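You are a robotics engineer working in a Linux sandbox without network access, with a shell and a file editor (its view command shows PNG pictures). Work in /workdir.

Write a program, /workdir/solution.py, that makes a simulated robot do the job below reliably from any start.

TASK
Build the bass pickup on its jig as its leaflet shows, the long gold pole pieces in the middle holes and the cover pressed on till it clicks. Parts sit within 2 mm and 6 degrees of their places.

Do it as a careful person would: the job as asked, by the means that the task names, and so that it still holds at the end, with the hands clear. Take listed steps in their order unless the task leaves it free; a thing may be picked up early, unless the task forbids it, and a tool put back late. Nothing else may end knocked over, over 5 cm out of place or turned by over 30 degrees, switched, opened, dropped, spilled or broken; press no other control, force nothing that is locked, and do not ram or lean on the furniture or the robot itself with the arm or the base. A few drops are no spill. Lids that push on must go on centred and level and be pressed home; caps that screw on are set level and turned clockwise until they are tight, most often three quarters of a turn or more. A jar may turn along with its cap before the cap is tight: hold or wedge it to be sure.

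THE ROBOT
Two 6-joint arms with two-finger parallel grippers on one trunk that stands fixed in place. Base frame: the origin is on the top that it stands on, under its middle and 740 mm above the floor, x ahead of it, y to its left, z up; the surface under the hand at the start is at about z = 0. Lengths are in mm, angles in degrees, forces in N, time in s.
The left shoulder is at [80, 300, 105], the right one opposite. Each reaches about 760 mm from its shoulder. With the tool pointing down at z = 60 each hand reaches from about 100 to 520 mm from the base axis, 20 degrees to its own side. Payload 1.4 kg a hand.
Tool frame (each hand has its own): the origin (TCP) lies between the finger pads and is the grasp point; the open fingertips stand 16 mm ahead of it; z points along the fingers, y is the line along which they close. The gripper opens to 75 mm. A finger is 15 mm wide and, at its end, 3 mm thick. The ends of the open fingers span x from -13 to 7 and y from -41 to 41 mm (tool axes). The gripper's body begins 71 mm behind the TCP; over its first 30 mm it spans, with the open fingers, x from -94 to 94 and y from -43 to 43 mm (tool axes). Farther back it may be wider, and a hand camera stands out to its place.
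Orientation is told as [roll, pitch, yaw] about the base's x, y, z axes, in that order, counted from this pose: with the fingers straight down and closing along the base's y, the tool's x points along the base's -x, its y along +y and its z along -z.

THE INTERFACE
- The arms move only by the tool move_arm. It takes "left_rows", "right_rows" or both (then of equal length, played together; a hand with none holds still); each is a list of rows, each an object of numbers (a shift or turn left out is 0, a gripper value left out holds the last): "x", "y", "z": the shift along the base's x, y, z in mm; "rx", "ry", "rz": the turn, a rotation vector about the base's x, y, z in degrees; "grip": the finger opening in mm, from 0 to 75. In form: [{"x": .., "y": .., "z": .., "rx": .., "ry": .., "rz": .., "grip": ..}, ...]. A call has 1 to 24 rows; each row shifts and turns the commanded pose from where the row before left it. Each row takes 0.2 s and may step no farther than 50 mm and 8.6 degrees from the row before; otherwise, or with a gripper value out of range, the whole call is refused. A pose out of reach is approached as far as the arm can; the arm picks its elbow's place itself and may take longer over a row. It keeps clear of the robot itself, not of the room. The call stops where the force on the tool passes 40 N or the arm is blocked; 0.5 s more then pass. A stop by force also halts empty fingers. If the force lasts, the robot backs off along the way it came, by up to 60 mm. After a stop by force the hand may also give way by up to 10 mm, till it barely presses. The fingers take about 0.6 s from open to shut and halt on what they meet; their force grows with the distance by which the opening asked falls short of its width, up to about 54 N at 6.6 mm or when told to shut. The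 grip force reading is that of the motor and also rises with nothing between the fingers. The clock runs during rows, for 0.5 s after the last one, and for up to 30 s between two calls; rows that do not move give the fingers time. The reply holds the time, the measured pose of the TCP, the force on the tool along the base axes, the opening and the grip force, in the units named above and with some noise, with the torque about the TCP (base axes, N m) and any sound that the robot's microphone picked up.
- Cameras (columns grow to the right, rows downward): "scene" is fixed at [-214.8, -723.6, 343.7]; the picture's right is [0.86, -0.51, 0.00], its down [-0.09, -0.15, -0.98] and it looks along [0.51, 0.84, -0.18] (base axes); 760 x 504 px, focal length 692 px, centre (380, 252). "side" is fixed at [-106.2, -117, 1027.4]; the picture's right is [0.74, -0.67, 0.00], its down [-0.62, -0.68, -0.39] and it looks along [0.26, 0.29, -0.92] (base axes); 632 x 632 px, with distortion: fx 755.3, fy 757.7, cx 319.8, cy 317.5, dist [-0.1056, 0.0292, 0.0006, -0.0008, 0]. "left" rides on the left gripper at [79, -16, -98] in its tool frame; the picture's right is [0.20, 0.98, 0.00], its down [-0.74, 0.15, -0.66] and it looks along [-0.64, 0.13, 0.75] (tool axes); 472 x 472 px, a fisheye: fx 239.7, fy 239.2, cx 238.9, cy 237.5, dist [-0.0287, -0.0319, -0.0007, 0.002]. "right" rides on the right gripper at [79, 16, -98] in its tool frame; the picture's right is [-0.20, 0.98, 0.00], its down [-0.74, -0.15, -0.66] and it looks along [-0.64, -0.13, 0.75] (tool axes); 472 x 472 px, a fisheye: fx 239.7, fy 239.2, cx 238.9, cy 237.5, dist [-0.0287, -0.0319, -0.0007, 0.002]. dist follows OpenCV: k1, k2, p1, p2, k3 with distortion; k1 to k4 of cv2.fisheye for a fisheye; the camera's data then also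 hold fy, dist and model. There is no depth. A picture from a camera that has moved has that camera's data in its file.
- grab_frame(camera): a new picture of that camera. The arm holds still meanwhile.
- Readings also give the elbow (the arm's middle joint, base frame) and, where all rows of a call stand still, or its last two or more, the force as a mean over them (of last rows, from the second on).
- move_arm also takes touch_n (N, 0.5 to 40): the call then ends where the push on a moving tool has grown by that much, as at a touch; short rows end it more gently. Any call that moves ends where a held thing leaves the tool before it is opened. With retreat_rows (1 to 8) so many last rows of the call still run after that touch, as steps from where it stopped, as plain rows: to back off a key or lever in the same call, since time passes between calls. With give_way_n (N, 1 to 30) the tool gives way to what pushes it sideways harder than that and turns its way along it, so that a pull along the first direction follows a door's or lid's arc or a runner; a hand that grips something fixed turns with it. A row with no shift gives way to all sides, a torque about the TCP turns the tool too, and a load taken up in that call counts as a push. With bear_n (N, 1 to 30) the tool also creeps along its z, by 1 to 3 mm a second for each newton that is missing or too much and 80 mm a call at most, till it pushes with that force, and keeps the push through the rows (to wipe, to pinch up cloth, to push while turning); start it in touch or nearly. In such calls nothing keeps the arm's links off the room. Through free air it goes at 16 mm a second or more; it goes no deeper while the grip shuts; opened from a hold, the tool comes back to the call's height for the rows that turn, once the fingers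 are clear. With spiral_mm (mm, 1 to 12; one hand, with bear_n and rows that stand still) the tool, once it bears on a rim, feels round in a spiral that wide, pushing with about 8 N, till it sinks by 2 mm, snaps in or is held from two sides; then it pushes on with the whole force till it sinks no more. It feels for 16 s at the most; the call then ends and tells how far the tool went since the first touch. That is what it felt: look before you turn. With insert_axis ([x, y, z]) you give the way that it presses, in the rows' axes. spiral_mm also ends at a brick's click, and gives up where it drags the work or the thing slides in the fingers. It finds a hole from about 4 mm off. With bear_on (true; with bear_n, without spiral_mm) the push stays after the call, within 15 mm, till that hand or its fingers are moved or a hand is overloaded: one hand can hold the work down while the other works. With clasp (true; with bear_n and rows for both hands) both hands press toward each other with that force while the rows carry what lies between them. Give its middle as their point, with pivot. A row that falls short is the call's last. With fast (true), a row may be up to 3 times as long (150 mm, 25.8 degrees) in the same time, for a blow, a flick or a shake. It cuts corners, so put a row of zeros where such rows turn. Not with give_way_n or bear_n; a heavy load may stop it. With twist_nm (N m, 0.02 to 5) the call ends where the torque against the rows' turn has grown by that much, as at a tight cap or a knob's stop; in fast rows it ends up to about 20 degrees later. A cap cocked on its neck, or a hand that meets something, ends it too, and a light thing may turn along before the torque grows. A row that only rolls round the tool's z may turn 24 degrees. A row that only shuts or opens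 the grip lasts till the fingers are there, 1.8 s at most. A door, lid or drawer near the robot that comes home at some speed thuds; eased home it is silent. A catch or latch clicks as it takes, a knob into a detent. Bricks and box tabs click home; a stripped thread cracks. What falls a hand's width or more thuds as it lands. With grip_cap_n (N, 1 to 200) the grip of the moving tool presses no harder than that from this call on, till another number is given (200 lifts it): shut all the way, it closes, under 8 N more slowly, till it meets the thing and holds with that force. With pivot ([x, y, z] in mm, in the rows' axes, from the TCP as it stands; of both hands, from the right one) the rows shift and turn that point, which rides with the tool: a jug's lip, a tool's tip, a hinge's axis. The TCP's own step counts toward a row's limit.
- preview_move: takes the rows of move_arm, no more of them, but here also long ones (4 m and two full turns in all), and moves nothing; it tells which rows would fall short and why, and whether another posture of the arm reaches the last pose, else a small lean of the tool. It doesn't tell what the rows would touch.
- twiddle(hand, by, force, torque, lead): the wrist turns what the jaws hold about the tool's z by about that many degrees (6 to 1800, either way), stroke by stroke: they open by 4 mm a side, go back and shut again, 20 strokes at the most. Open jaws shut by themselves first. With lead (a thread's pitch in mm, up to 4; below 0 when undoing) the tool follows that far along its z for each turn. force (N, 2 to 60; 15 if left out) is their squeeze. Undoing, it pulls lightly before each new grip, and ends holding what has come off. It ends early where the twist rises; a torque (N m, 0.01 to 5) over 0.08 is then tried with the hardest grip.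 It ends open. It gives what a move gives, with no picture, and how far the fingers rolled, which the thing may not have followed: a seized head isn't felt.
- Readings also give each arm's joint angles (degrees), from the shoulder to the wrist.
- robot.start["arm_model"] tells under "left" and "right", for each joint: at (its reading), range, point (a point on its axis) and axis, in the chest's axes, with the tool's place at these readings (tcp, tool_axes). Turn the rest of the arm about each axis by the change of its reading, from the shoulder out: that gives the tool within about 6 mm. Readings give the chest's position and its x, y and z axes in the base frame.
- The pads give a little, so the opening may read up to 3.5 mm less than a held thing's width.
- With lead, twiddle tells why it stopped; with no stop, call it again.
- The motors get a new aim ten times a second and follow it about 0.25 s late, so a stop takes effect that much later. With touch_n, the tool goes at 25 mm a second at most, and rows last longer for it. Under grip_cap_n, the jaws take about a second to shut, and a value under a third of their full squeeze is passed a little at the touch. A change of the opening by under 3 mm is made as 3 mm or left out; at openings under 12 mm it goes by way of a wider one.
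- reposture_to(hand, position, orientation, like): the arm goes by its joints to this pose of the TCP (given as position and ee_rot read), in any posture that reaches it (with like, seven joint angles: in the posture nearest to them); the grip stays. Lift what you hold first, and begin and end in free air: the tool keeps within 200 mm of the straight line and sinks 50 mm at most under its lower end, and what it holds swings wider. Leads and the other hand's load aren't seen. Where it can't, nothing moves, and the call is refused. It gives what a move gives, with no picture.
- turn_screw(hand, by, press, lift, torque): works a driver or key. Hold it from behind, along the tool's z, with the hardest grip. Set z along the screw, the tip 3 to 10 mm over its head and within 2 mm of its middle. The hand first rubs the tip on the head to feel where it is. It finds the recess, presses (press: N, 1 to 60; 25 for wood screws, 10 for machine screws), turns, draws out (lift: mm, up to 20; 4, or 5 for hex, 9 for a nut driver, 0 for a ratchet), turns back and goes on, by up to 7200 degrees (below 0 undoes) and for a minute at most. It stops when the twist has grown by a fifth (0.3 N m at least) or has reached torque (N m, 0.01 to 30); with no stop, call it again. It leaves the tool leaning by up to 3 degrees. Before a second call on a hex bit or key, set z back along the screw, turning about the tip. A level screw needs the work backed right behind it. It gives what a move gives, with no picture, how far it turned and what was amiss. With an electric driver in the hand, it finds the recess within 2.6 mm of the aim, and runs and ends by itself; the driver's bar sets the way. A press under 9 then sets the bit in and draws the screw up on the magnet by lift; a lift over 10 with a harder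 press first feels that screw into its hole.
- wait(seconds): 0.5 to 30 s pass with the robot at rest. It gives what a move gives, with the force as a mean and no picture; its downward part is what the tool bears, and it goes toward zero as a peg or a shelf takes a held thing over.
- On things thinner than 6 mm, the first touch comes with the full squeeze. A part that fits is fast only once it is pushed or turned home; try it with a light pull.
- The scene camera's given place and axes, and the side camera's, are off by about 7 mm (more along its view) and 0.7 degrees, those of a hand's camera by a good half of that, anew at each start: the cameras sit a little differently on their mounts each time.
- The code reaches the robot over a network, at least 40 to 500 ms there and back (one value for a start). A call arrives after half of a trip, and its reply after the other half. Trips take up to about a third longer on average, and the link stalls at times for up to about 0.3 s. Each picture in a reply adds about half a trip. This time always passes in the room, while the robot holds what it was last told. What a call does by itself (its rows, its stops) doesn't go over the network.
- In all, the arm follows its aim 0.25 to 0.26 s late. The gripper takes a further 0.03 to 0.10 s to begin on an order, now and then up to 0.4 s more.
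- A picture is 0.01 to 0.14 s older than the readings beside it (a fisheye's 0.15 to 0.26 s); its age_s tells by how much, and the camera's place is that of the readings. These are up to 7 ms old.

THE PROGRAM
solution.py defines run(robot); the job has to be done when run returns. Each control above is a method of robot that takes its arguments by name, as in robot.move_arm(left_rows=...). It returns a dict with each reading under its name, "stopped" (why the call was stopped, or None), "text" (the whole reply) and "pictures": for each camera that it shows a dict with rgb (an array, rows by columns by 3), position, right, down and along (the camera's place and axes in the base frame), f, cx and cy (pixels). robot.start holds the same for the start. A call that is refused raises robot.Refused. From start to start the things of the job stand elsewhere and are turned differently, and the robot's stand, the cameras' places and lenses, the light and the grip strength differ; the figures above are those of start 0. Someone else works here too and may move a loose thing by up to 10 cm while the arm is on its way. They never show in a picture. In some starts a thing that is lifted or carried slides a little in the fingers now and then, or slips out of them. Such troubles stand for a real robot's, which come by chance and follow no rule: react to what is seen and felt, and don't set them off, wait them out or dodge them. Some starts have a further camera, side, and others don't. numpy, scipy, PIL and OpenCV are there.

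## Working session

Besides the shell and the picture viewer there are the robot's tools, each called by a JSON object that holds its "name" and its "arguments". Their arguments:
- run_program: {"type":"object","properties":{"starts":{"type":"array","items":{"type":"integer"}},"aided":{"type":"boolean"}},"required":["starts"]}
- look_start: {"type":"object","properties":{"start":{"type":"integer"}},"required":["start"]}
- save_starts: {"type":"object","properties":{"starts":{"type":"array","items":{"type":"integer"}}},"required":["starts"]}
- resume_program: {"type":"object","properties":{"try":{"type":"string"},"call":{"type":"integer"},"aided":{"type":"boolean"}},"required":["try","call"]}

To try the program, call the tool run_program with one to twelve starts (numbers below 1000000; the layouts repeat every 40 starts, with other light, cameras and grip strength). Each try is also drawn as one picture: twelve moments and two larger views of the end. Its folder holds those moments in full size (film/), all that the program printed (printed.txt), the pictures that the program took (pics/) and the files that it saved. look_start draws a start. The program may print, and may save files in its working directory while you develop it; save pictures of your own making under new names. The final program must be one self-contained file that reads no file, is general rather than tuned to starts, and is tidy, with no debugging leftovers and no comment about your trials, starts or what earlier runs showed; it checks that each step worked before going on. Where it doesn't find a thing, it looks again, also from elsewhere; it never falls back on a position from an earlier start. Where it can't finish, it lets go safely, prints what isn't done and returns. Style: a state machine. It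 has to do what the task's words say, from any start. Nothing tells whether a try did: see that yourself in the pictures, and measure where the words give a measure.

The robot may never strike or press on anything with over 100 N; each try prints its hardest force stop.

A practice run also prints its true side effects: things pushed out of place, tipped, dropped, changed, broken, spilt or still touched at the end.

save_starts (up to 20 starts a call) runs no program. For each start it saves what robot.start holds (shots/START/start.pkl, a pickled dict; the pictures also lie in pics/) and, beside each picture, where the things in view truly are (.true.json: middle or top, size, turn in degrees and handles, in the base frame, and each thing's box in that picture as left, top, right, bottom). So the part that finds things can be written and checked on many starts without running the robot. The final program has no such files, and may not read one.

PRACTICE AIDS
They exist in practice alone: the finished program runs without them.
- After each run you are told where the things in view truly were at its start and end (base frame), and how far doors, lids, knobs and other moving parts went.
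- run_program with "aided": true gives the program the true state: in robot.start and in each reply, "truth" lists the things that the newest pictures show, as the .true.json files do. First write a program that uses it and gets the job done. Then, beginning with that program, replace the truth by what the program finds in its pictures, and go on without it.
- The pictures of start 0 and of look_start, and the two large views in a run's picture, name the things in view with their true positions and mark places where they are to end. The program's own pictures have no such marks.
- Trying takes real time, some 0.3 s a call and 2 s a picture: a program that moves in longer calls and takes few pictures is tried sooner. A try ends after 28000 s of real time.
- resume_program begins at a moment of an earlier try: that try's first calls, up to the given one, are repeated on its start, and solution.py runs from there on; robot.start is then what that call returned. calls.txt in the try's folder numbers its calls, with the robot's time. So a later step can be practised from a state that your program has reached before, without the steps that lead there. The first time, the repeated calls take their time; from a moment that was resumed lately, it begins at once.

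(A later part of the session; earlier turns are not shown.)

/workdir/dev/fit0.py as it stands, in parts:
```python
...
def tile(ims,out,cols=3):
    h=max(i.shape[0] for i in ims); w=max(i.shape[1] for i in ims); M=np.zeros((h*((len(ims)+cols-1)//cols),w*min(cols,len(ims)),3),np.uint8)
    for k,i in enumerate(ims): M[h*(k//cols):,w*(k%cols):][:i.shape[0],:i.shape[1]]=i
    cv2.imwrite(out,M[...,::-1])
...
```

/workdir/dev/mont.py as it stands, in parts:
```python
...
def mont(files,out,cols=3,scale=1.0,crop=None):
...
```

```bash
cd /workdir; cat dev/fit0.py dev/t7.py dev/mont.py dev/t10.py lst.py
```

```text
def seg(a,b,step=2.5,margin=1.5):
    a,b=np.array(a,float),np.array(b,float); L=np.linalg.norm(b-a); t=(b-a)/L
    n=int(step) if step>=8 else max(2,int(round((L-2*margin)/step)))
    u=margin+(L-2*margin)*np.linspace(0,1,n)
    return np.c_[a+u[:,None]*t,np.tile(t,(n,1))]
def arc(c,r,a0,a1,n):
    a=np.radians(a0+(a1-a0)*(np.arange(n)+.5)/n); sg=np.sign(a1-a0); z=a*0
    return np.c_[c[0]+r*np.cos(a),c[1]+r*np.sin(a),z+c[2],-sg*np.sin(a),sg*np.cos(a),z]
def rect(l,w,z,nl,nw,m=2):
    return np.vstack([seg((-l,-w,z),(l,-w,z),nl,m),seg((l,-w,z),(l,w,z),nw,m),seg((l,w,z),(-l,w,z),nl,m),seg((-l,w,z),(-l,-w,z),nw,m)])
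def edges(v,T,E,reach):
    Pc=app(T,E[:,:3]); uv=v.proj(Pc); t=v.proj(Pc+.2*E[:,3:6]@T[:3,:3].T)-uv; t/=np.linalg.norm(t,axis=1)[:,None]
    n=np.c_[-t[:,1],t[:,0]]
    s=np.arange(-reach-1,reach+1.01,.5)
    if not hasattr(v,'sm'): v.sm=cv2.GaussianBlur(v.img,(0,0),.6)
    pr=0
    for a in(-.8,0,.8):
        g=(uv[:,None]+s[None,:,None]*n[:,None]+a*t[:,None]).astype(np.float32)
        pr=pr+cv2.remap(v.sm,g[...,0],g[...,1],cv2.INTER_CUBIC)/3
    g=np.linalg.norm(pr[:,2:]-pr[:,:-2],axis=2); s=s[1:-1]
    pk=(g[:,1:-1]>=g[:,2:])&(g[:,1:-1]>=g[:,:-2])
    sc=np.where(pk,np.sqrt(g[:,1:-1]),0)*np.exp(-.5*(s[1:-1]/reach*1.2)**2)
    i=sc.argmax(1)+1; r=np.arange(len(E)); a,b,c=g[r,i-1],g[r,i],g[r,i+1]
    d=s[i]+.25*(a-c)/np.minimum(a-2*b+c,-1e-6)
    ok=(sc.max(1)>0)&(b>6)&(np.linalg.norm(uv-v.c,axis=1)<245)&(uv.min(1)>3)&(uv.max(1)<468)
    return uv+d[:,None]*n,n,ok,d
def fit(v,T,E,reaches=(6,4,3,2,1.5)):
    for re in reaches:
        u,n,ok,d=edges(v,T,E,re)
        for it in range(4):
            f=lambda T:((v.proj(app(T,E[:,:3]))-u)*n).sum(1)
            r=f(T); J=np.stack([(f(T@dT(e*1e-4))-r)/1e-4 for e in np.eye(6)],1)
            w=ok/(1+(r/(re*.25))**2)
            T=T@dT(-np.linalg.solve(J.T@(J*w[:,None])+np.diag([1e-3]*3+[1]*3),J.T@(w*r)))
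    r=f(T); return T,r,ok
def draw(v,T,E,sc=4,pad=12,r=None,ok=None):
    uv=v.proj(app(T,E[:,:3])); lo=np.maximum(uv.min(0)-pad,0).astype(int); hi=np.minimum(uv.max(0)+pad,472).astype(int)
    im=cv2.resize(v.rgb[lo[1]:hi[1],lo[0]:hi[0]],None,fx=sc,fy=sc,interpolation=cv2.INTER_CUBIC)
    for i,p in enumerate((uv-lo+.5)*sc-.5):
        col=(0,255,255) if r is None or (ok[i] and abs(r[i])<.5) else (255,0,255)
        cv2.circle(im,(int(round(p[0])),int(round(p[1]))),1,col,-1)
    return im
def shape_fit(views,Ts,mk,p0,free,its=4):
    from scipy.optimize import least_squares
    p=dict(p0)
    for it in range(its):
        E=mk(p); obs=[]
        for i,v in enumerate(views):
            Ts[i],r,ok=fit(v,Ts[i],E,(3,2) if it==0 else (2,)); obs.append(edges(v,Ts[i],E,[4,3,2,1.5][min(it,3)]))
        def res(x):
            q=dict(p); q.update(zip(free,x)); E=mk(q); x=x[len(free):].reshape(-1,6)
            return np.concatenate([(((v.proj(app(T@dT(d),E[:,:3]))-o[0])*o[1]).sum(1))[o[2]] for v,T,d,o in zip(views,Ts,x,obs)])
        r=least_squares(res,np.r_[[p[k] for k in free],np.zeros(6*len(views))],loss='cauchy',f_scale=[1,.5,.3,.25][min(it,3)],x_scale='jac',max_nfev=25)
        p.update(zip(free,r.x)); Ts=[T@dT(d) for T,d in zip(Ts,r.x[len(free):].reshape(-1,6))]
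    print({k:round(float(x),2) for k,x in p.items()},'mad',np.median(np.abs(r.fun)).round(3))
    return p,Ts
def tile(ims,out,cols=3):
    h=max(i.shape[0] for i in ims); w=max(i.shape[1] for i in ims); M=np.zeros((h*((len(ims)+cols-1)//cols),w*min(cols,len(ims)),3),np.uint8)
    for k,i in enumerate(ims): M[h*(k//cols):,w*(k%cols):][:i.shape[0],:i.shape[1]]=i
    cv2.imwrite(out,M[...,::-1])
np.set_printoptions(precision=2,suppress=True,linewidth=190,floatmode='fixed',sign=' ')
def pose(x,y,z,yaw): return T_(Rot.from_euler('z',yaw,degrees=True).as_matrix(),(x,y,z))
def show(T): return np.r_[T[:3,3],Rot.from_matrix(T[:3,:3]).as_euler('xyz',degrees=True)]
exec(open('dev/base0.py').read()); exec(open('dev/kin0.py').read());exec(open('dev/vis0.py').read()); exec(open('dev/fit0.py').read())
L=pickle.load(open('runs/005_start1/log.pkl','rb'))
def rrect(l,w,r,z,nl,nw,nc):
    E=[seg((-l+r,-w,z),(l-r,-w,z),nl,1),seg((l-r,w,z),(-l+r,w,z),nl,1)]
    if nw: E+=[seg((l,-w+r,z),(l,w-r,z),nw,1),seg((-l,w-r,z),(-l,-w+r,z),nw,1)]
    return np.vstack(E+[arc((a*(l-r),b*(w-r),z),r,s,s+90,nc) for a,b,s in((1,1,0),(-1,1,90),(-1,-1,180),(1,-1,270))])
def coil(p): return np.vstack([rrect(p['l'],p['w'],p['w'],16,24,0,6)]+[arc((a*p['pitch'],0,16),p['r'],360,0,14) for a in(-1.5,-.5,.5,1.5)]+[arc((a*p['px'],0,16),p['pr'],360,0,8) for a in(-1,1)])
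def cover(p): return np.vstack([rrect(p['l'],p['w'],p['c'],19,30,16,2)]+[arc((a*p['pitch'],b*p['py'],19),p['r'],360,0,14) for a in(-1.5,-.5,.5,1.5) for b in(-1,1)])
def rack(p): return np.vstack([rect(p['l'],p['w'],p['z'],36,20)]+[arc((b*p['py'],a*p['pitch'],p['zg'] if abs(a)>1 else p['zs']),p['r'],0,360,12) for a in(-1.5,-.5,.5,1.5) for b in(-1,1)])
def jig(p): return np.vstack([rect(p['L'],p['W'],p['zb'],40,24),rect(p['l'],p['w'],p['zt'],36,12)]+[arc((a*p['sx'],b*p['sy'],p['zs']),p['sr'],0,360,10) for a in(-1,1) for b in(-1,1)])
def plate(p):
    l,w,c,e,h,z=p['l'],p['w'],p['c'],p['e'],p['h'],2.5
    E=[seg((-l+c,-w,z),(l-c,-w,z),30,1),seg((l,-w+c,z),(l,-e,z),8,1.5),seg((l,e,z),(l,w-c,z),8,1.5),arc((l-c,-w+c,z),c,-90,0,2),arc((l-c,w-c,z),c,0,90,2),arc((p['ex'],0,z),e,-90,90,12),arc((h,0,z),p['r'],360,0,8)]
    E=np.vstack(E); return np.vstack([E,E*[-1,-1,1,-1,-1,1]])
def init(v,W,E,rng=12):
    best=None
    for dx in np.arange(-rng,rng+1,4):
        for dy in np.arange(-rng,rng+1,4):
            T,r,ok=fit(v,inv(v.T)@T_(p=(dx,dy,0))@W,E,(6,4,2)); sc=(ok&(abs(r)<.6)).mean()
            if best is None or sc>best[0]: best=(sc,T)
    return best[1]
out={}; ims=[]
def do(tag,mk,p,free,W):
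    vs=[View(o['pictures']['left']) for o in L if o['tag']==tag]
    Ts=[init(v,W,mk(p)) for v in vs]
    p,Ts=shape_fit(vs,Ts,mk,p,free)
    for v,T in zip(vs,Ts): print('  ',tag,show(v.T@T))
    out[tag]=(p,Ts); ims.append(draw(vs[0],Ts[0],mk(p),3)); ims.append(draw(vs[2],Ts[2],mk(p),3))
if __name__=='__main__':
  do('coil',coil,dict(l=46,w=11.5,pitch=19,r=5,px=39,pr=2),['w','pitch','r','px','pr'],pose(381,241,0,-79))
  do('black',coil,dict(l=46,w=11.5,pitch=19,r=5,px=39,pr=2),['w','pitch','r','px','pr'],pose(109,20,0,84))
  do('cover',cover,dict(l=49,w=26,c=3,pitch=19,py=12,r=5.3),['w','c','pitch','py','r'],pose(380,114,0,-124))
  do('rack',rack,dict(l=40,w=78,z=12,py=21,pitch=40,zg=28,zs=26,r=4),['l','w','z','py','zs','r'],pose(352,-49,0,-73))
  do('jig',jig,dict(L=82,W=45.85,zb=10,l=65.8,w=19.55,zt=25.2,sx=72,sy=36,zs=12.6,sr=2.9),['W','l','w','zt','sx','sy','zs','sr'],pose(260,110,0,-88))
  do('plate',plate,dict(l=50,w=27,c=3,e=7,h=56,ex=55,r=2),['l','c','e','h','ex','r'],pose(212,317,10,150)@dT(np.array([0,0,0,0,.22,0])))
  pickle.dump(out,open('dev/shapes.pkl','wb')); tile(ims,'pics/a.png',4)
import sys
from PIL import Image, ImageDraw
def mont(files,out,cols=3,scale=1.0,crop=None):
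    ims=[]
    for f in files:
        im=Image.open(f).convert('RGB') if isinstance(f,str) else Image.fromarray(f)
        if crop: im=im.crop(crop)
        im=im.resize((int(im.width*scale),int(im.height*scale)),Image.LANCZOS)
        if isinstance(f,str): ImageDraw.Draw(im).text((3,3),f.split('/')[-1][:8],fill=(255,255,0))
        ims.append(im)
    w=max(i.width for i in ims);h=max(i.height for i in ims)
    M=Image.new('RGB',(w*min(cols,len(ims)),h*((len(ims)+cols-1)//cols)))
    for i,im in enumerate(ims): M.paste(im,(w*(i%cols),h*(i//cols)))
    M.save(out)
import sys; sys.argv=['x']
__name__='m'; exec(open('dev/t7.py').read())
import glob
M={'cream coil':(coil(dict(l=46,w=11.5,pitch=19,r=4.9,px=39.5,pr=2)),[(x,y,16) for x in(-19,0,19) for y in(-7,0,7)],8),
'black coil':(coil(dict(l=46,w=11.5,pitch=19,r=4.9,px=39.5,pr=2)),[(x,y,16) for x in(-19,0,19) for y in(-7,0,7)],8),
'blue pickup cover':(cover(dict(l=49,w=26,c=3.5,pitch=19,py=12,r=5.4)),[(x,y,19) for x in(-40,-19,0,19,40) for y in(-20,0,20)],9.5)}
def feats(v):
    I=np.log(cv2.GaussianBlur(v.img,(0,0),.8)+6); F=np.dstack([I[...,1]-I[...,0],I[...,1]-I[...,2],I[...,1]])
    m=(F[...,0]>.04)&(F[...,1]>.05)&(F[...,2]>np.log(50)); m[260:]=0
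    t=np.median(F[m],0); return F-t,t,m
from PIL import Image
A=[];tb=[];tt=[]
for s in range(40):
    v=View(loadpic(f'shots/{s}/pics/000_left')); F,t,m=feats(v); tb.append(t); tt.append(F[m][::50])
    yy,xx=np.mgrid[:472,:472]; k=(yy<200)&(np.hypot(xx-v.c[0],yy-v.c[1])<240); A.append(F[k][::7])
for f in glob.glob('runs/006_*/pics/*left.png'):
    v=View(loadpic(f[:-4])); F,t,m=feats(v)
    if m.sum()>20000: A.append(F[k][::7])
tb=np.array(tb); print(tb.min(0),np.median(tb,0),tb.max(0)); print(np.vstack(tt).std(0))
A=np.vstack(A)
def H(i,j,ri,rj):
    h=np.histogram2d(A[:,j],A[:,i],bins=300,range=[rj,ri])[0]; h=np.log1p(h); im=cv2.resize(cv2.applyColorMap((255*np.minimum(h/7,1)).astype(np.uint8),cv2.COLORMAP_TURBO),(600,600))[...,::-1].copy()
    for x in np.arange(-3,3,.2):
        u=int((x-ri[0])/(ri[1]-ri[0])*600); w=int((x-rj[0])/(rj[1]-rj[0])*600)
        cv2.putText(im,f'{x:.1f}',(u-10,590),0,.35,(255,255,255)); cv2.putText(im,f'{x:.1f}',(2,w+4),0,.35,(255,255,255))
    return im
tile([H(0,1,(-1.2,.8),(-1.4,1.8)),H(0,2,(-1.2,.8),(-2,1.2)),H(1,2,(-1.4,1.8),(-2,1.2))],'pics/a.png',3)
L=pickle.load(open('runs/005_start1/log.pkl','rb')); S=pickle.load(open('dev/shapes.pkl','rb'))
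for tag,P in [('coil',M['cream coil'][1]),('black',M['cream coil'][1]),('cover',M['blue pickup cover'][1]),('rack',[(0,y,12) for y in range(-70,71,10)]),('jig',[(x,32,10) for x in range(-60,61,10)]),('jig',[(x,0,25) for x in range(-40,41,10)]),('plate',[(x,0,2.5) for x in range(-40,41,10)])]:
    C=[]
    for o,T in zip([o for o in L if o['tag']==tag],S[tag][1]):
        v=View(o['pictures']['left']); F=feats(v)[0]; u=v.proj(app(T,P)).round().astype(int); C.append(F[u[:,1],u[:,0]])
    C=np.vstack(C); print(tag,np.median(C,0),C.std(0))
import json,glob,pickle,os
for s in range(40):
    th={}
    for f in glob.glob(f'shots/{s}/pics/*.true.json'):
        for t in json.load(open(f))['things']:
            th[(t['name'],tuple(t['centre']))]=t
    st=pickle.load(open(f'shots/{s}/start.pkl','rb'))
    print('== start',s,list(st['pictures']),st['left_position'],st['right_position'])
    for k,t in sorted(th.items()):
        if 'pole' in k[0]: continue
        print('   ',t['name'],t['centre'],t['size'],t['yaw'],t['tilt'],t['foot_top_z'], {a:b for a,b in t.items() if a not in('name','centre','size','yaw','tilt','foot_top_z','box')} or '')
    print('    poles',[(k[0][:1],int(k[1][0]),int(k[1][1]),int(k[1][2])) for k in sorted(th) if 'pole' in k[0]], [t['yaw'] for k,t in th.items() if 'pole' in k[0]][:1])
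```

View /workdir/start0/pics/000_left.png

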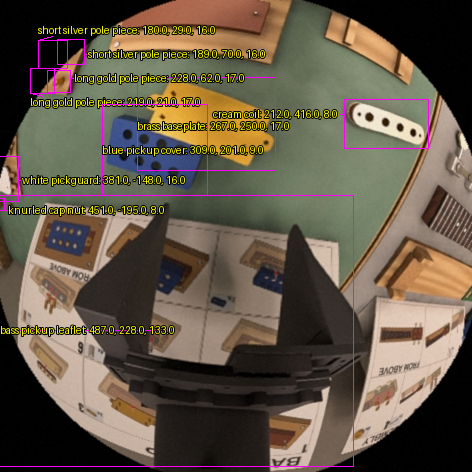

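View /workdir/start0/pics/000_side.png

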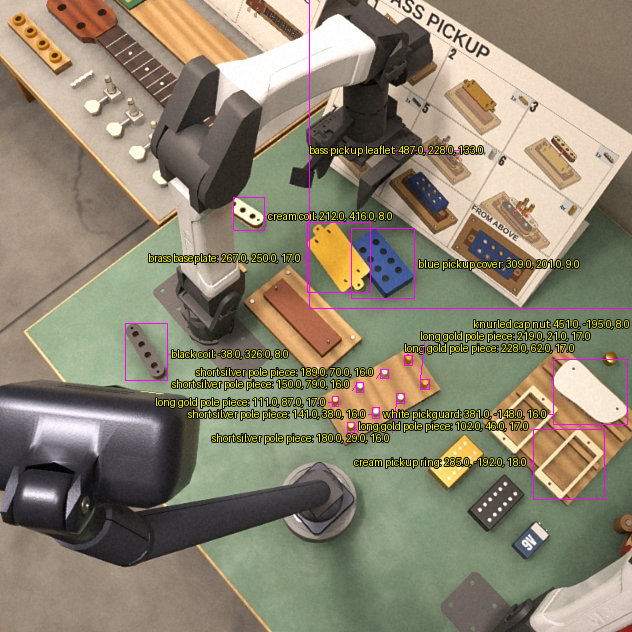

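```bash
cd /workdir; cat solution.py | head -50; ls runs/005_start1/pics | head -80; python lst.py | grep -E "==|baseplate|cover|coil|rack" | cut -c1-110 | head -60
```

```text
import numpy as np, pickle, time, cv2
from scipy.spatial.transform import Rotation as Rot
R0=np.diag([-1.,1,-1])
def rpy(r): return Rot.from_euler('xyz',r,degrees=True).as_matrix()@R0
LOG=[]
class Arm:
    def __init__(s,robot,h):
        s.r=robot; s.h=h; s.last=robot.start
        s.p=np.array(robot.start[h+'_position'],float); s.R=rpy(robot.start[h+'_ee_rot'])
    def go(s,p,R=None,grip=None,step=40,hold=0,**kw):
        p=np.array(p,float); R=s.R if R is None else R
        d=p-s.p; w=Rot.from_matrix(R@s.R.T).as_rotvec(degrees=True)
        n=int(max(1,np.ceil(np.linalg.norm(d)/step),np.ceil(np.linalg.norm(w)/8)))
        rows=[dict(x=d[0]/n,y=d[1]/n,z=d[2]/n,rx=w[0]/n,ry=w[1]/n,rz=w[2]/n) for i in range(n)]+[{'x':0} for i in range(hold)]
        if grip is not None: rows[0]['grip']=grip
        while rows:
            o=s.r.move_arm(**{s.h+'_rows':rows[:24]},**kw); rows=rows[24:]
        s.p=p; s.R=R; s.last=o
        if 0: print('go',np.round(p,1),'->',o[s.h+'_position'],o[s.h+'_ee_rot'],o['stopped'],'F',o[s.h+'_force'],'g',o[s.h+'_grip_width'],'t',o['time_s'],list(o['pictures']))
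        return o
    def snap(s,tag,cam=None):
        o=s.r.grab_frame(camera=cam or s.h); o=dict(o); o['tag']=tag; LOG.append(o); return o
def save(): pickle.dump(LOG,open('log.pkl','wb'))
def rot(axis,deg): return Rot.from_rotvec(np.radians(deg)*np.asarray(axis,float)).as_matrix()
X,Y,Z=np.eye(3)
class Kin:
    def __init__(s,side):
        s.sg=1 if side=='left' else -1
        s.base=np.array([60.,300*s.sg,105.])
        s.lo=np.array([-148,-88,2,-88,2,-118.]); s.hi=np.array([173,118,175,88,178,118.])
    def fk(s,q):
        R=rot(Z,-s.sg*q[0]); p=s.base+R@[20,0,0]
        R=R@rot(Y,q[1]); p=p+R@[0,0,264]
        R=R@rot(Y,q[2]); p=p+R@[-60,0,245]
        R=R@rot(Y,q[3]); p=p+R@[0,0,74]
        R=R@rot(X,-s.sg*(q[4]-90))@rot(Z,-s.sg*q[5]); p=p+R@[44,0,166.3]
        return p,R
    def ik(s,p,R):
        W=np.asarray(p)-R@[44,0,166.3]-s.base
        h=np.degrees(np.arctan2(W[1],W[0])); R1=rot(Z,h); L=R1.T@R
        a,b,c=Rot.from_matrix(L).as_euler('YXZ',degrees=True); a%=360
        r=np.hypot(W[0],W[1])-20-74*np.sin(np.radians(a)); z=W[2]-74*np.cos(np.radians(a))
        l2=np.hypot(245,60); d=(r*r+z*z-264**2-l2**2)/(2*264*l2)
        if abs(d)>1: return None
        e=np.arccos(d); q2=np.degrees(np.arctan2(r,z)-np.arctan2(l2*np.sin(e),264+l2*np.cos(e)))
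        q3=np.degrees(e+np.arctan2(60,245))
        return np.array([-s.sg*h,q2,q3,a-q2-q3,90-s.sg*b,-s.sg*c])
def run(robot):
    a=Arm(robot,'left'); k=Kin('left')
    st={'q':k.ik(a.p,a.R)}
000_left.json
000_left.png
000_right.json
000_right.png
000_scene.json
000_scene.png
000_side.json
000_side.png
002_left.json
002_left.png
005_left.json
005_left.png
007_left.json
007_left.png
010_left.json
010_left.png
012_left.json
012_left.png
015_left.json
015_left.png
017_left.json
017_left.png
020_left.json
020_left.png
022_left.json
022_left.png
025_left.json
025_left.png
027_left.json
027_left.png
030_left.json
030_left.png
032_left.json
032_left.png
035_left.json
035_left.png
037_left.json
037_left.png
040_left.json
040_left.png
042_left.json
042_left.png
045_left.json
045_left.png
047_left.json
047_left.png
050_left.json
050_left.png
053_left.json
053_left.png
056_left.json
056_left.png
058_left.json
058_left.png
061_left.json
061_left.png
063_left.json
063_left.png
066_left.json
066_left.png
068_left.json
068_left.png
070_left.json
070_left.png
073_left.json
073_left.png
075_left.json
075_left.png
081_right.json
081_right.png
086_right.json
086_right.png
091_right.json
091_right.png
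096_right.json
096_right.png
101_right.json
101_right.png
106_right.json
106_right.png
== start 0 ['scene', 'right', 'left', 'side'] [307.2, 292.8, 120.2] [400.1, -292.4, 123.6]
    black coil [-38.0, 326.0, 8.0] [92.0, 23.0, 16.0] 81.0 0 [0.0, 16.0] 
    blue pickup cover [309.0, 201.0, 9.0] [98.0, 52.0, 19.0] -98.0 0 [0.0, 19.0] 
    brass baseplate [267.0, 250.0, 17.0] [124.0, 54.0, 14.0] -100.0 22 [0.0, 34.0] 
    cream coil [212.0, 416.0, 8.0] [92.0, 23.0, 16.0] 102.0 0 [0.0, 16.0] 
== start 1 ['scene', 'right', 'left', 'side'] [400.5, 292.2, 120.6] [397.3, -291.7, 125.5]
    black coil [109.0, 20.0, 8.0] [92.0, 23.0, 16.0] 84.0 0 [0.0, 16.0] 
    blue pickup cover [380.0, 114.0, 9.0] [98.0, 52.0, 19.0] -124.0 0 [0.0, 19.0] 
    brass baseplate [212.0, 317.0, 17.0] [124.0, 54.0, 14.0] 150.0 13 [-1.0, 35.0] 
    cream coil [381.0, 241.0, 8.0] [92.0, 23.0, 16.0] -79.0 0 [0.0, 16.0] 
== start 2 ['scene', 'right', 'left', 'side'] [398.8, 292.1, 105.1] [400.9, -292.5, 122.7]
    black coil [75.0, 494.0, 8.0] [92.0, 23.0, 16.0] -101.0 0 [0.0, 16.0] 
    blue pickup cover [401.0, 434.0, 9.0] [98.0, 52.0, 19.0] -66.0 0 [0.0, 19.0] 
    brass baseplate [55.0, 483.0, 22.0] [124.0, 54.0, 14.0] -52.0 16 [-3.0, 47.0] 
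    cream coil [412.0, 596.0, 8.0] [92.0, 23.0, 16.0] -124.0 0 [0.0, 16.0] 
== start 3 ['scene', 'right', 'left', 'side'] [399.1, 293.4, 119.7] [398.7, -292.4, 125.8]
    black coil [134.0, 138.0, 8.0] [92.0, 23.0, 16.0] -163.0 0 [0.0, 16.0] 
    blue pickup cover [358.0, 60.0, 9.0] [98.0, 52.0, 19.0] 96.0 0 [0.0, 19.0] 
    brass baseplate [380.0, 224.0, 23.0] [124.0, 54.0, 14.0] 166.0 0 [16.0, 31.0] 
    cream coil [395.0, 228.0, 8.0] [92.0, 23.0, 16.0] -156.0 0 [0.0, 16.0] 
== start 4 ['scene', 'right', 'left', 'side'] [398.9, 291.9, 115.7] [399.7, -293.4, 122.8]
    black coil [155.0, 224.0, 8.0] [92.0, 23.0, 16.0] -73.0 0 [0.0, 16.0] 
    blue pickup cover [379.0, 105.0, 9.0] [98.0, 52.0, 19.0] -94.0 0 [0.0, 19.0] 
    brass baseplate [351.0, 55.0, 25.0] [124.0, 54.0, 14.0] 158.0 20 [3.0, 47.0] 
    cream coil [379.0, 215.0, 8.0] [92.0, 23.0, 16.0] 144.0 0 [0.0, 16.0] 
== start 5 ['scene', 'right', 'left', 'side'] [399.1, 292.4, 114.9] [400.7, -292.7, 122.6]
    black coil [112.0, 149.0, 8.0] [92.0, 23.0, 16.0] -106.0 0 [0.0, 16.0] 
    blue pickup cover [397.0, 91.0, 9.0] [98.0, 52.0, 19.0] -73.0 0 [0.0, 19.0] 
    brass baseplate [417.0, 74.0, 26.0] [124.0, 54.0, 14.0] 70.0 0 [19.0, 33.0] 
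    cream coil [375.0, 316.0, 8.0] [92.0, 23.0, 16.0] -114.0 0 [0.0, 16.0] 
== start 6 ['scene', 'right', 'left', 'side'] [399.3, 292.3, 114.3] [400.2, -292.7, 121.8]
    black coil [365.0, 311.0, 8.0] [92.0, 23.0, 16.0] 174.0 0 [0.0, 16.0] 
    blue pickup cover [375.0, 93.0, 9.0] [98.0, 52.0, 19.0] -95.0 0 [0.0, 19.0] 
    brass baseplate [213.0, 208.0, 20.0] [124.0, 54.0, 14.0] -97.0 26 [0.0, 40.0] 
    cream coil [385.0, 214.0, 8.0] [92.0, 23.0, 16.0] -57.0 0 [0.0, 16.0] 
== start 7 ['scene', 'right', 'left', 'side'] [400.1, 291.9, 115.2] [400.2, -292.4, 122.9]
    black coil [303.0, 518.0, 8.0] [92.0, 23.0, 16.0] -142.0 0 [0.0, 16.0] 
    blue pickup cover [366.0, 277.0, 9.0] [98.0, 52.0, 19.0] -99.0 0 [0.0, 19.0] 
    brass baseplate [153.0, 459.0, 22.0] [124.0, 54.0, 14.0] -23.0 14 [-1.0, 45.0] 
    cream coil [367.0, 414.0, 8.0] [92.0, 23.0, 16.0] -106.0 0 [0.0, 16.0] 
== start 8 ['scene', 'right', 'left', 'side'] [399.5, 292.2, 115.5] [400.0, -292.7, 122.2]
    black coil [62.0, 150.0, 8.0] [92.0, 23.0, 16.0] 93.0 0 [0.0, 16.0] 
    blue pickup cover [372.0, 137.0, 9.0] [98.0, 52.0, 19.0] -97.0 0 [0.0, 19.0] 
    brass baseplate [385.0, 226.0, 17.0] [124.0, 54.0, 14.0] -46.0 12 [-2.0, 37.0] 
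    cream coil [154.0, 107.0, 8.0] [92.0, 23.0, 16.0] 18.0 0 [0.0, 16.0] 
== start 9 ['scene', 'right', 'left', 'side'] [399.1, 291.8, 106.2] [399.6, -292.4, 122.4]
    black coil [157.0, 161.0, 8.0] [92.0, 23.0, 16.0] 69.0 0 [0.0, 16.0] 
    blue pickup cover [378.0, 138.0, 9.0] [98.0, 52.0, 19.0] 2.0 0 [0.0, 19.0] 
    brass baseplate [131.0, 126.0, 23.0] [124.0, 54.0, 14.0] 147.0 16 [-3.0, 48.0] 
    cream coil [365.0, 324.0, 8.0] [92.0, 23.0, 16.0] 38.0 0 [0.0, 16.0] 
== start 10 ['scene', 'right', 'left', 'side'] [399.0, 292.6, 115.8] [400.0, -292.4, 123.3]
    black coil [324.0, 262.0, 8.0] [92.0, 23.0, 16.0] 100.0 0 [0.0, 16.0] 
    blue pickup cover [413.0, 73.0, 9.0] [98.0, 52.0, 19.0] -72.0 0 [0.0, 19.0] 
    brass baseplate [407.0, 104.0, 26.0] [124.0, 54.0, 14.0] 77.0 0 [19.0, 33.0] 
    cream coil [449.0, 319.0, 8.0] [92.0, 23.0, 16.0] 67.0 0 [0.0, 16.0] 
== start 11 ['scene', 'right', 'left', 'side'] [399.4, 293.0, 113.9] [400.0, -292.6, 121.6]
    black coil [136.0, 158.0, 8.0] [92.0, 23.0, 16.0] -35.0 0 [0.0, 16.0] 
    blue pickup cover [382.0, 217.0, 9.0] [98.0, 52.0, 19.0] 58.0 0 [0.0, 19.0] 
    brass baseplate [374.0, 367.0, 17.0] [124.0, 54.0, 14.0] 126.0 12 [-2.0, 37.0] 
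    cream coil [415.0, 353.0, 8.0] [92.0, 23.0, 16.0] -94.0 0 [0.0, 16.0] 
```

```bash
cd /workdir; cat > /tmp/m.py <<'E'
import sys; sys.path.insert(0,'dev')
from mont import mont
import pickle
L=pickle.load(open('runs/005_start1/log.pkl','rb'))
print([o['tag'] for o in L])
seen={}
for o in L:
    if 'pictures' in o and 'left' in o['pictures']: seen.setdefault(o['tag'],[]).append(o['pictures']['left']['rgb'])
mont([seen[k][0] for k in ['coil','black','cover','rack','jig','plate']]+[seen['grip'][i] for i in (2,3,4)],'pics/a.png',3,1.2)
E
python /tmp/m.py
```

```text
['coil', 'coil', 'coil', 'coil', 'cover', 'cover', 'cover', 'cover', 'rack', 'rack', 'rack', 'black', 'black', 'black', 'black', 'jig', 'jig', 'jig', 'jig', 'jig', 'plate', 'plate', 'plate', 'plate', 'grip', 'grip', 'grip', 'grip', 'grip', 'grip', 'finger', 'finger', 'finger', 'finger', 'finger', 'finger']
```

View /workdir/pics/a.png

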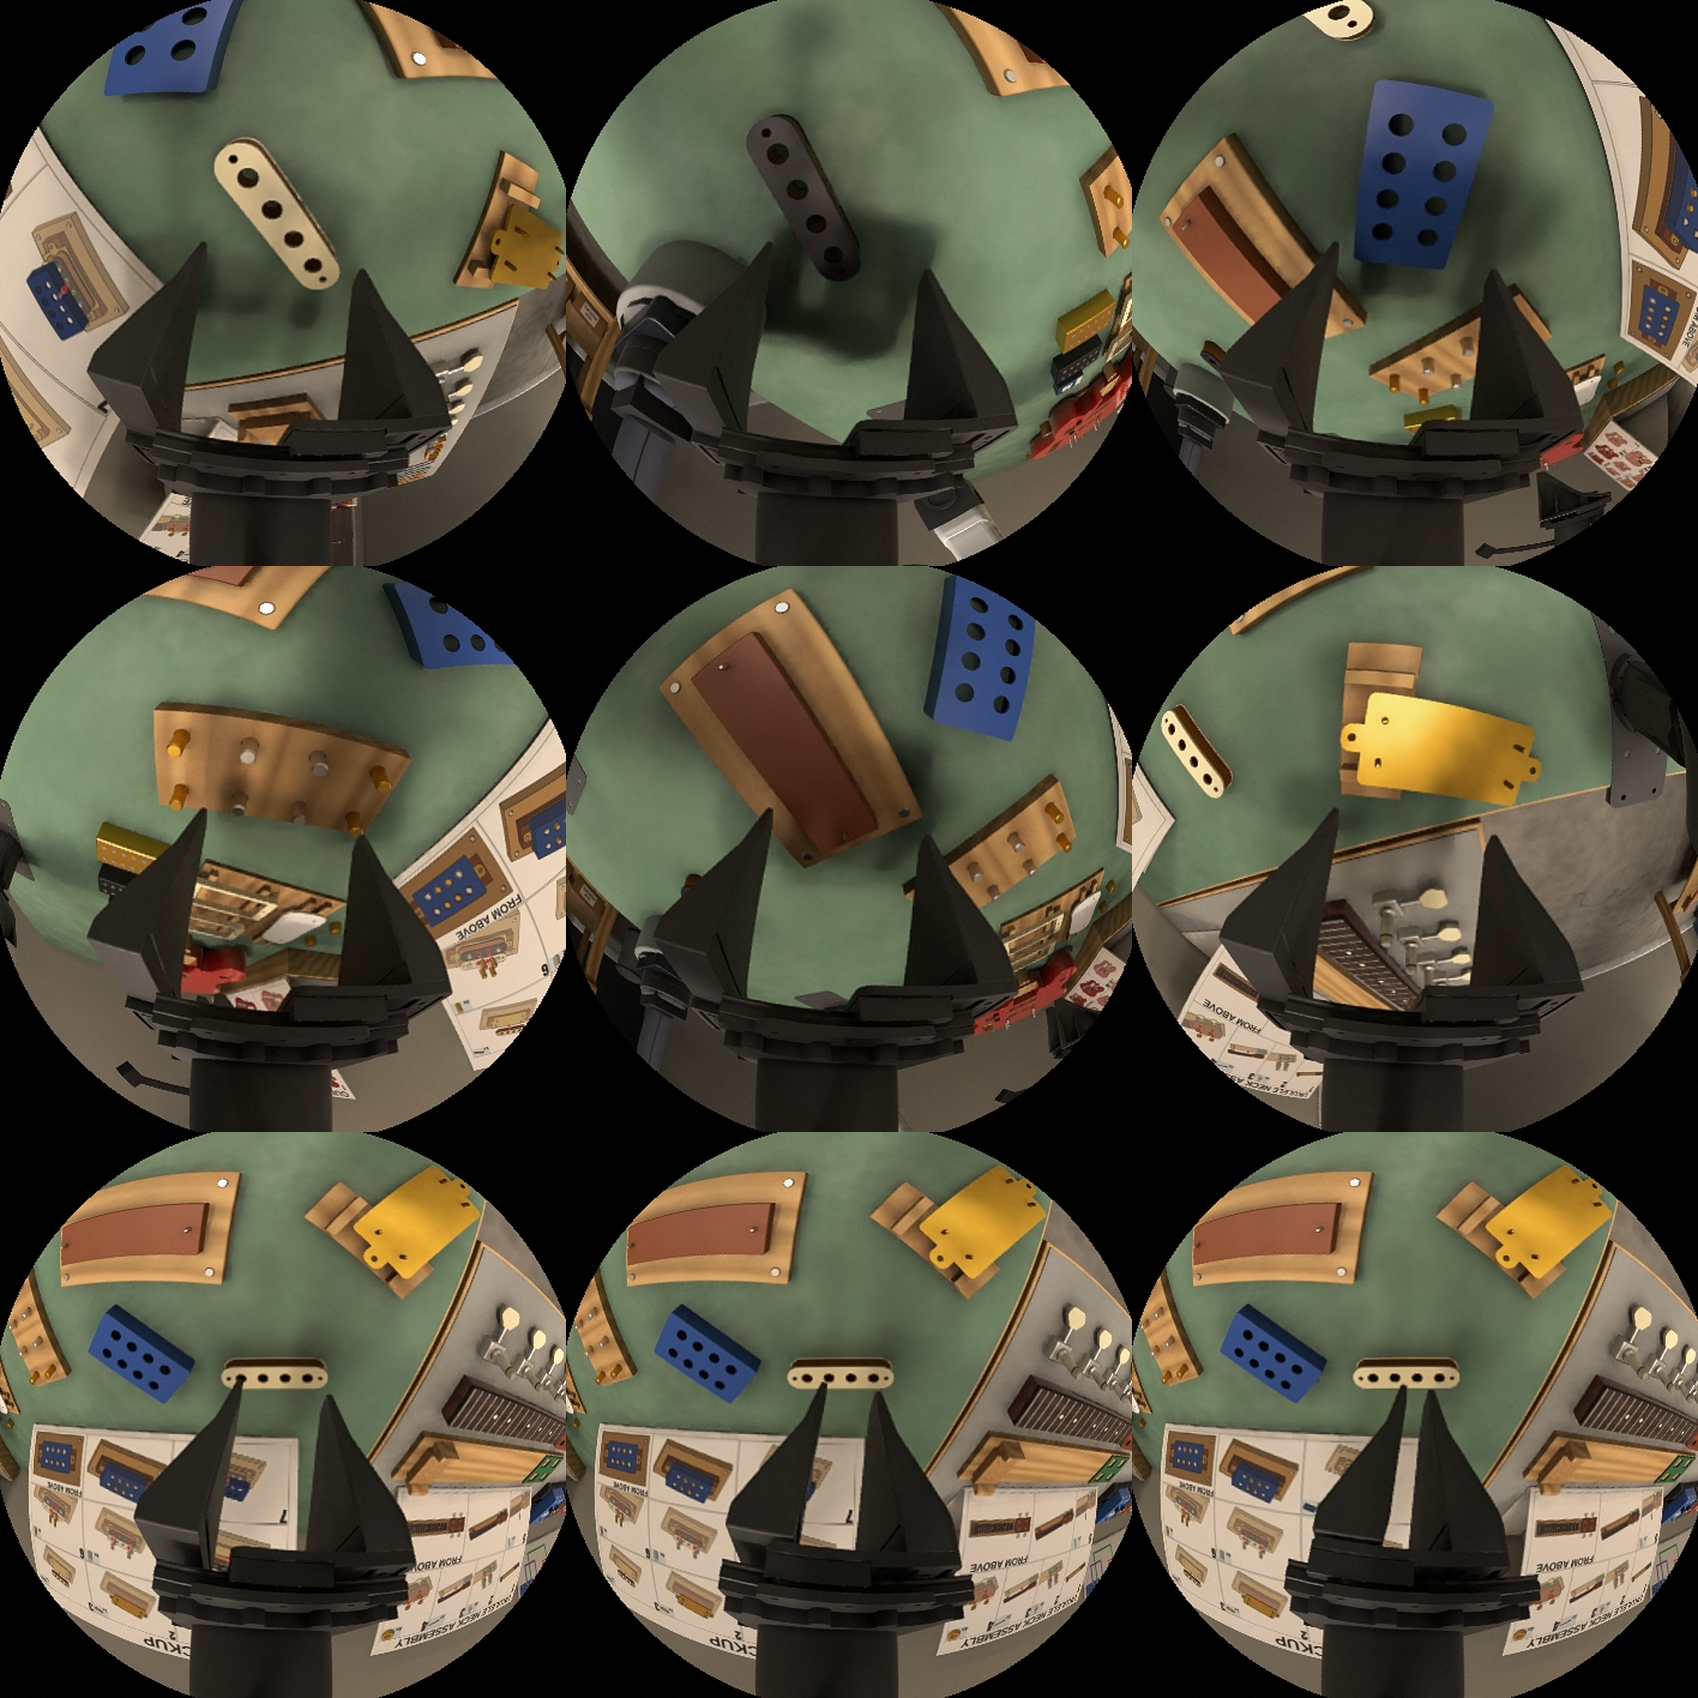

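```bash
cd /workdir; cat > /tmp/m.py <<'E'
import sys,json,glob,cv2,numpy as np; sys.path.insert(0,'dev')
from mont import mont
ims=[]
for s in range(40):
    best=None
    for c in('side','scene'):
        try: T=json.load(open(f'shots/{s}/pics/000_{c}.true.json'))['things']
        except: continue
        for t in T:
            if t['name']=='bass pickup leaflet':
                b=t['box']; a=(b[2]-b[0])*(b[3]-b[1])
                if best is None or a>best[0]: best=(a,c,b)
    if best is None: continue
    im=cv2.imread(f'shots/{s}/pics/000_{best[1]}.png')[...,::-1]; b=[max(0,int(x)) for x in best[2]]
    im=cv2.resize(im[b[1]:b[3],b[0]:b[2]],(420,420),interpolation=cv2.INTER_CUBIC).copy()
    cv2.putText(im,str(s),(5,25),0,.9,(255,0,0),2); ims.append((best[0],im))
ims.sort(key=lambda x:-x[0])
mont([i for a,i in ims[:16]],'pics/a.png',4,1)
E
python /tmp/m.py
```

```text
(no output)
```

View /workdir/pics/a.png

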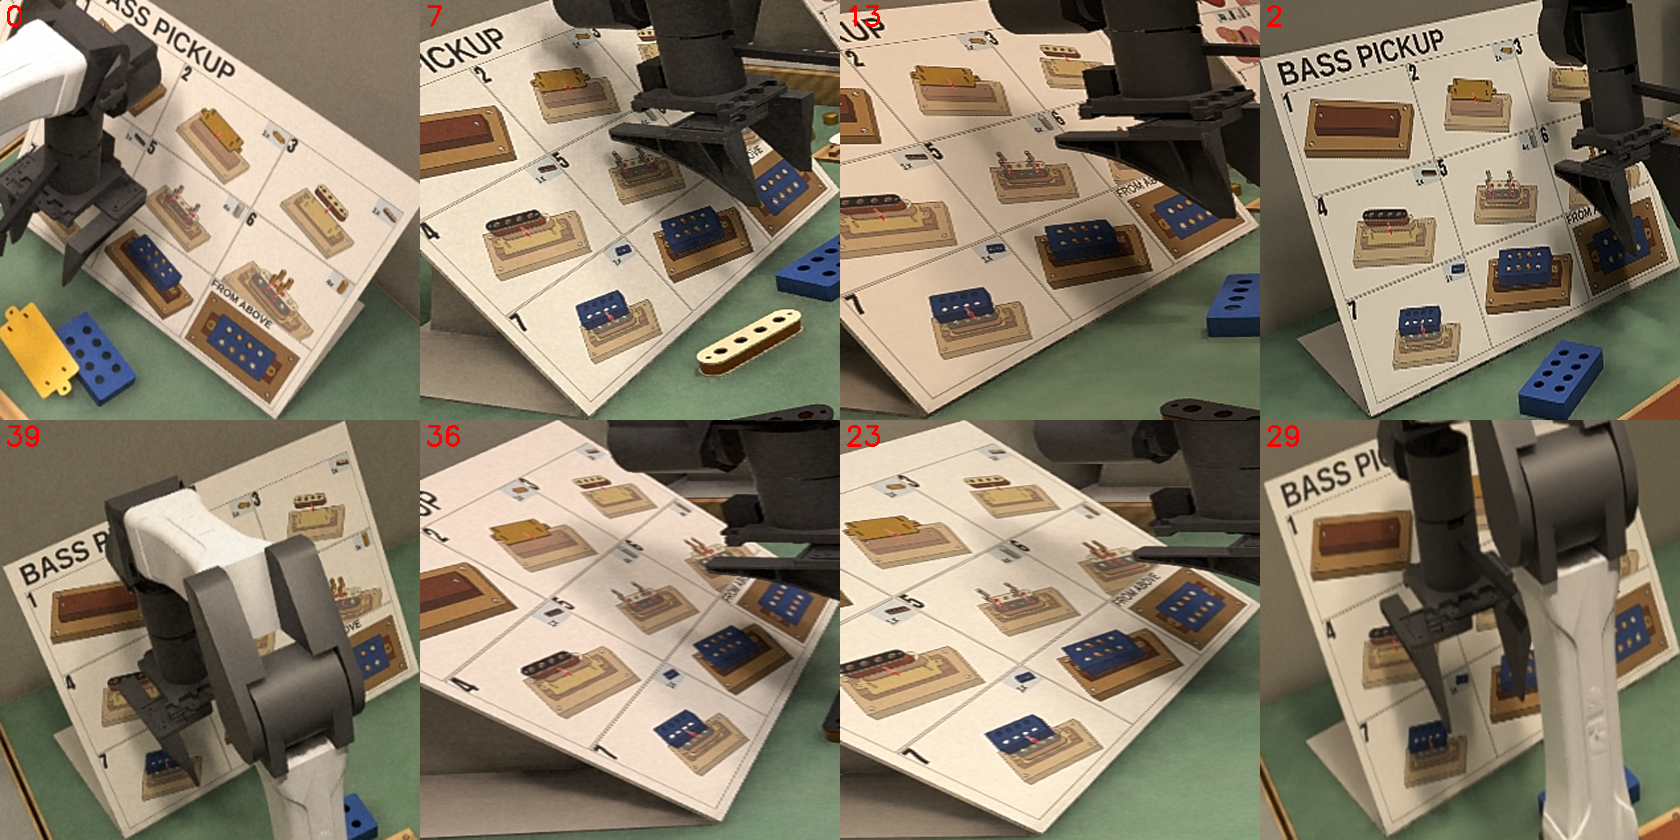

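```bash
cd /workdir; cat > /tmp/m.py <<'E'
exec(open('dev/base0.py').read()); exec(open('dev/vis0.py').read()); exec(open('dev/fit0.py').read())
L=pickle.load(open('runs/005_start1/log.pkl','rb'))
G=[o['pictures']['left'] for o in L if o['tag']=='grip']
ims=[]
for p in (G[0],G[3]):
    im=(255*(p['rgb'][190:400,60:400]/255.)**.6).astype(np.uint8); im=cv2.resize(im,None,fx=4,fy=4,interpolation=cv2.INTER_CUBIC)
    for u in range(60,400,20): cv2.putText(im,str(u),((u-60)*4-10,12),0,.4,(255,0,0)); cv2.line(im,((u-60)*4+2,14),((u-60)*4+2,24),(255,0,0))
    for v in range(200,400,20): cv2.putText(im,str(v),(0,(v-190)*4+6),0,.4,(255,0,0))
    ims.append(im)
tile(ims,'pics/a.png',1)
E
python /tmp/m.py; python - <<'E'
import json,glob
for s in range(40):
    o={}
    for f in glob.glob(f'/workdir/shots/{s}/pics/*.true.json'):
        for t in json.load(open(f))['things']:
            if 'leaflet' in t['name'] and 'bass' in t['name']: o=t
    if o: print(s,o['centre'],o['size'],o['yaw'],o['tilt'])
E
```

```text
0 [487.0, 228.0, 133.0] [420.0, 193.0, 265.0] -84.0 0
2 [588.0, 378.0, 133.0] [420.0, 193.0, 265.0] -95.0 0
7 [527.0, 326.0, 133.0] [420.0, 193.0, 265.0] -87.0 0
13 [584.0, 293.0, 133.0] [420.0, 193.0, 265.0] -93.0 0
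23 [593.0, 345.0, 133.0] [420.0, 193.0, 265.0] -90.0 0
29 [481.0, 204.0, 133.0] [420.0, 193.0, 265.0] -81.0 0
36 [575.0, 326.0, 133.0] [420.0, 193.0, 265.0] -85.0 0
39 [479.0, 207.0, 133.0] [420.0, 193.0, 265.0] -84.0 0
```

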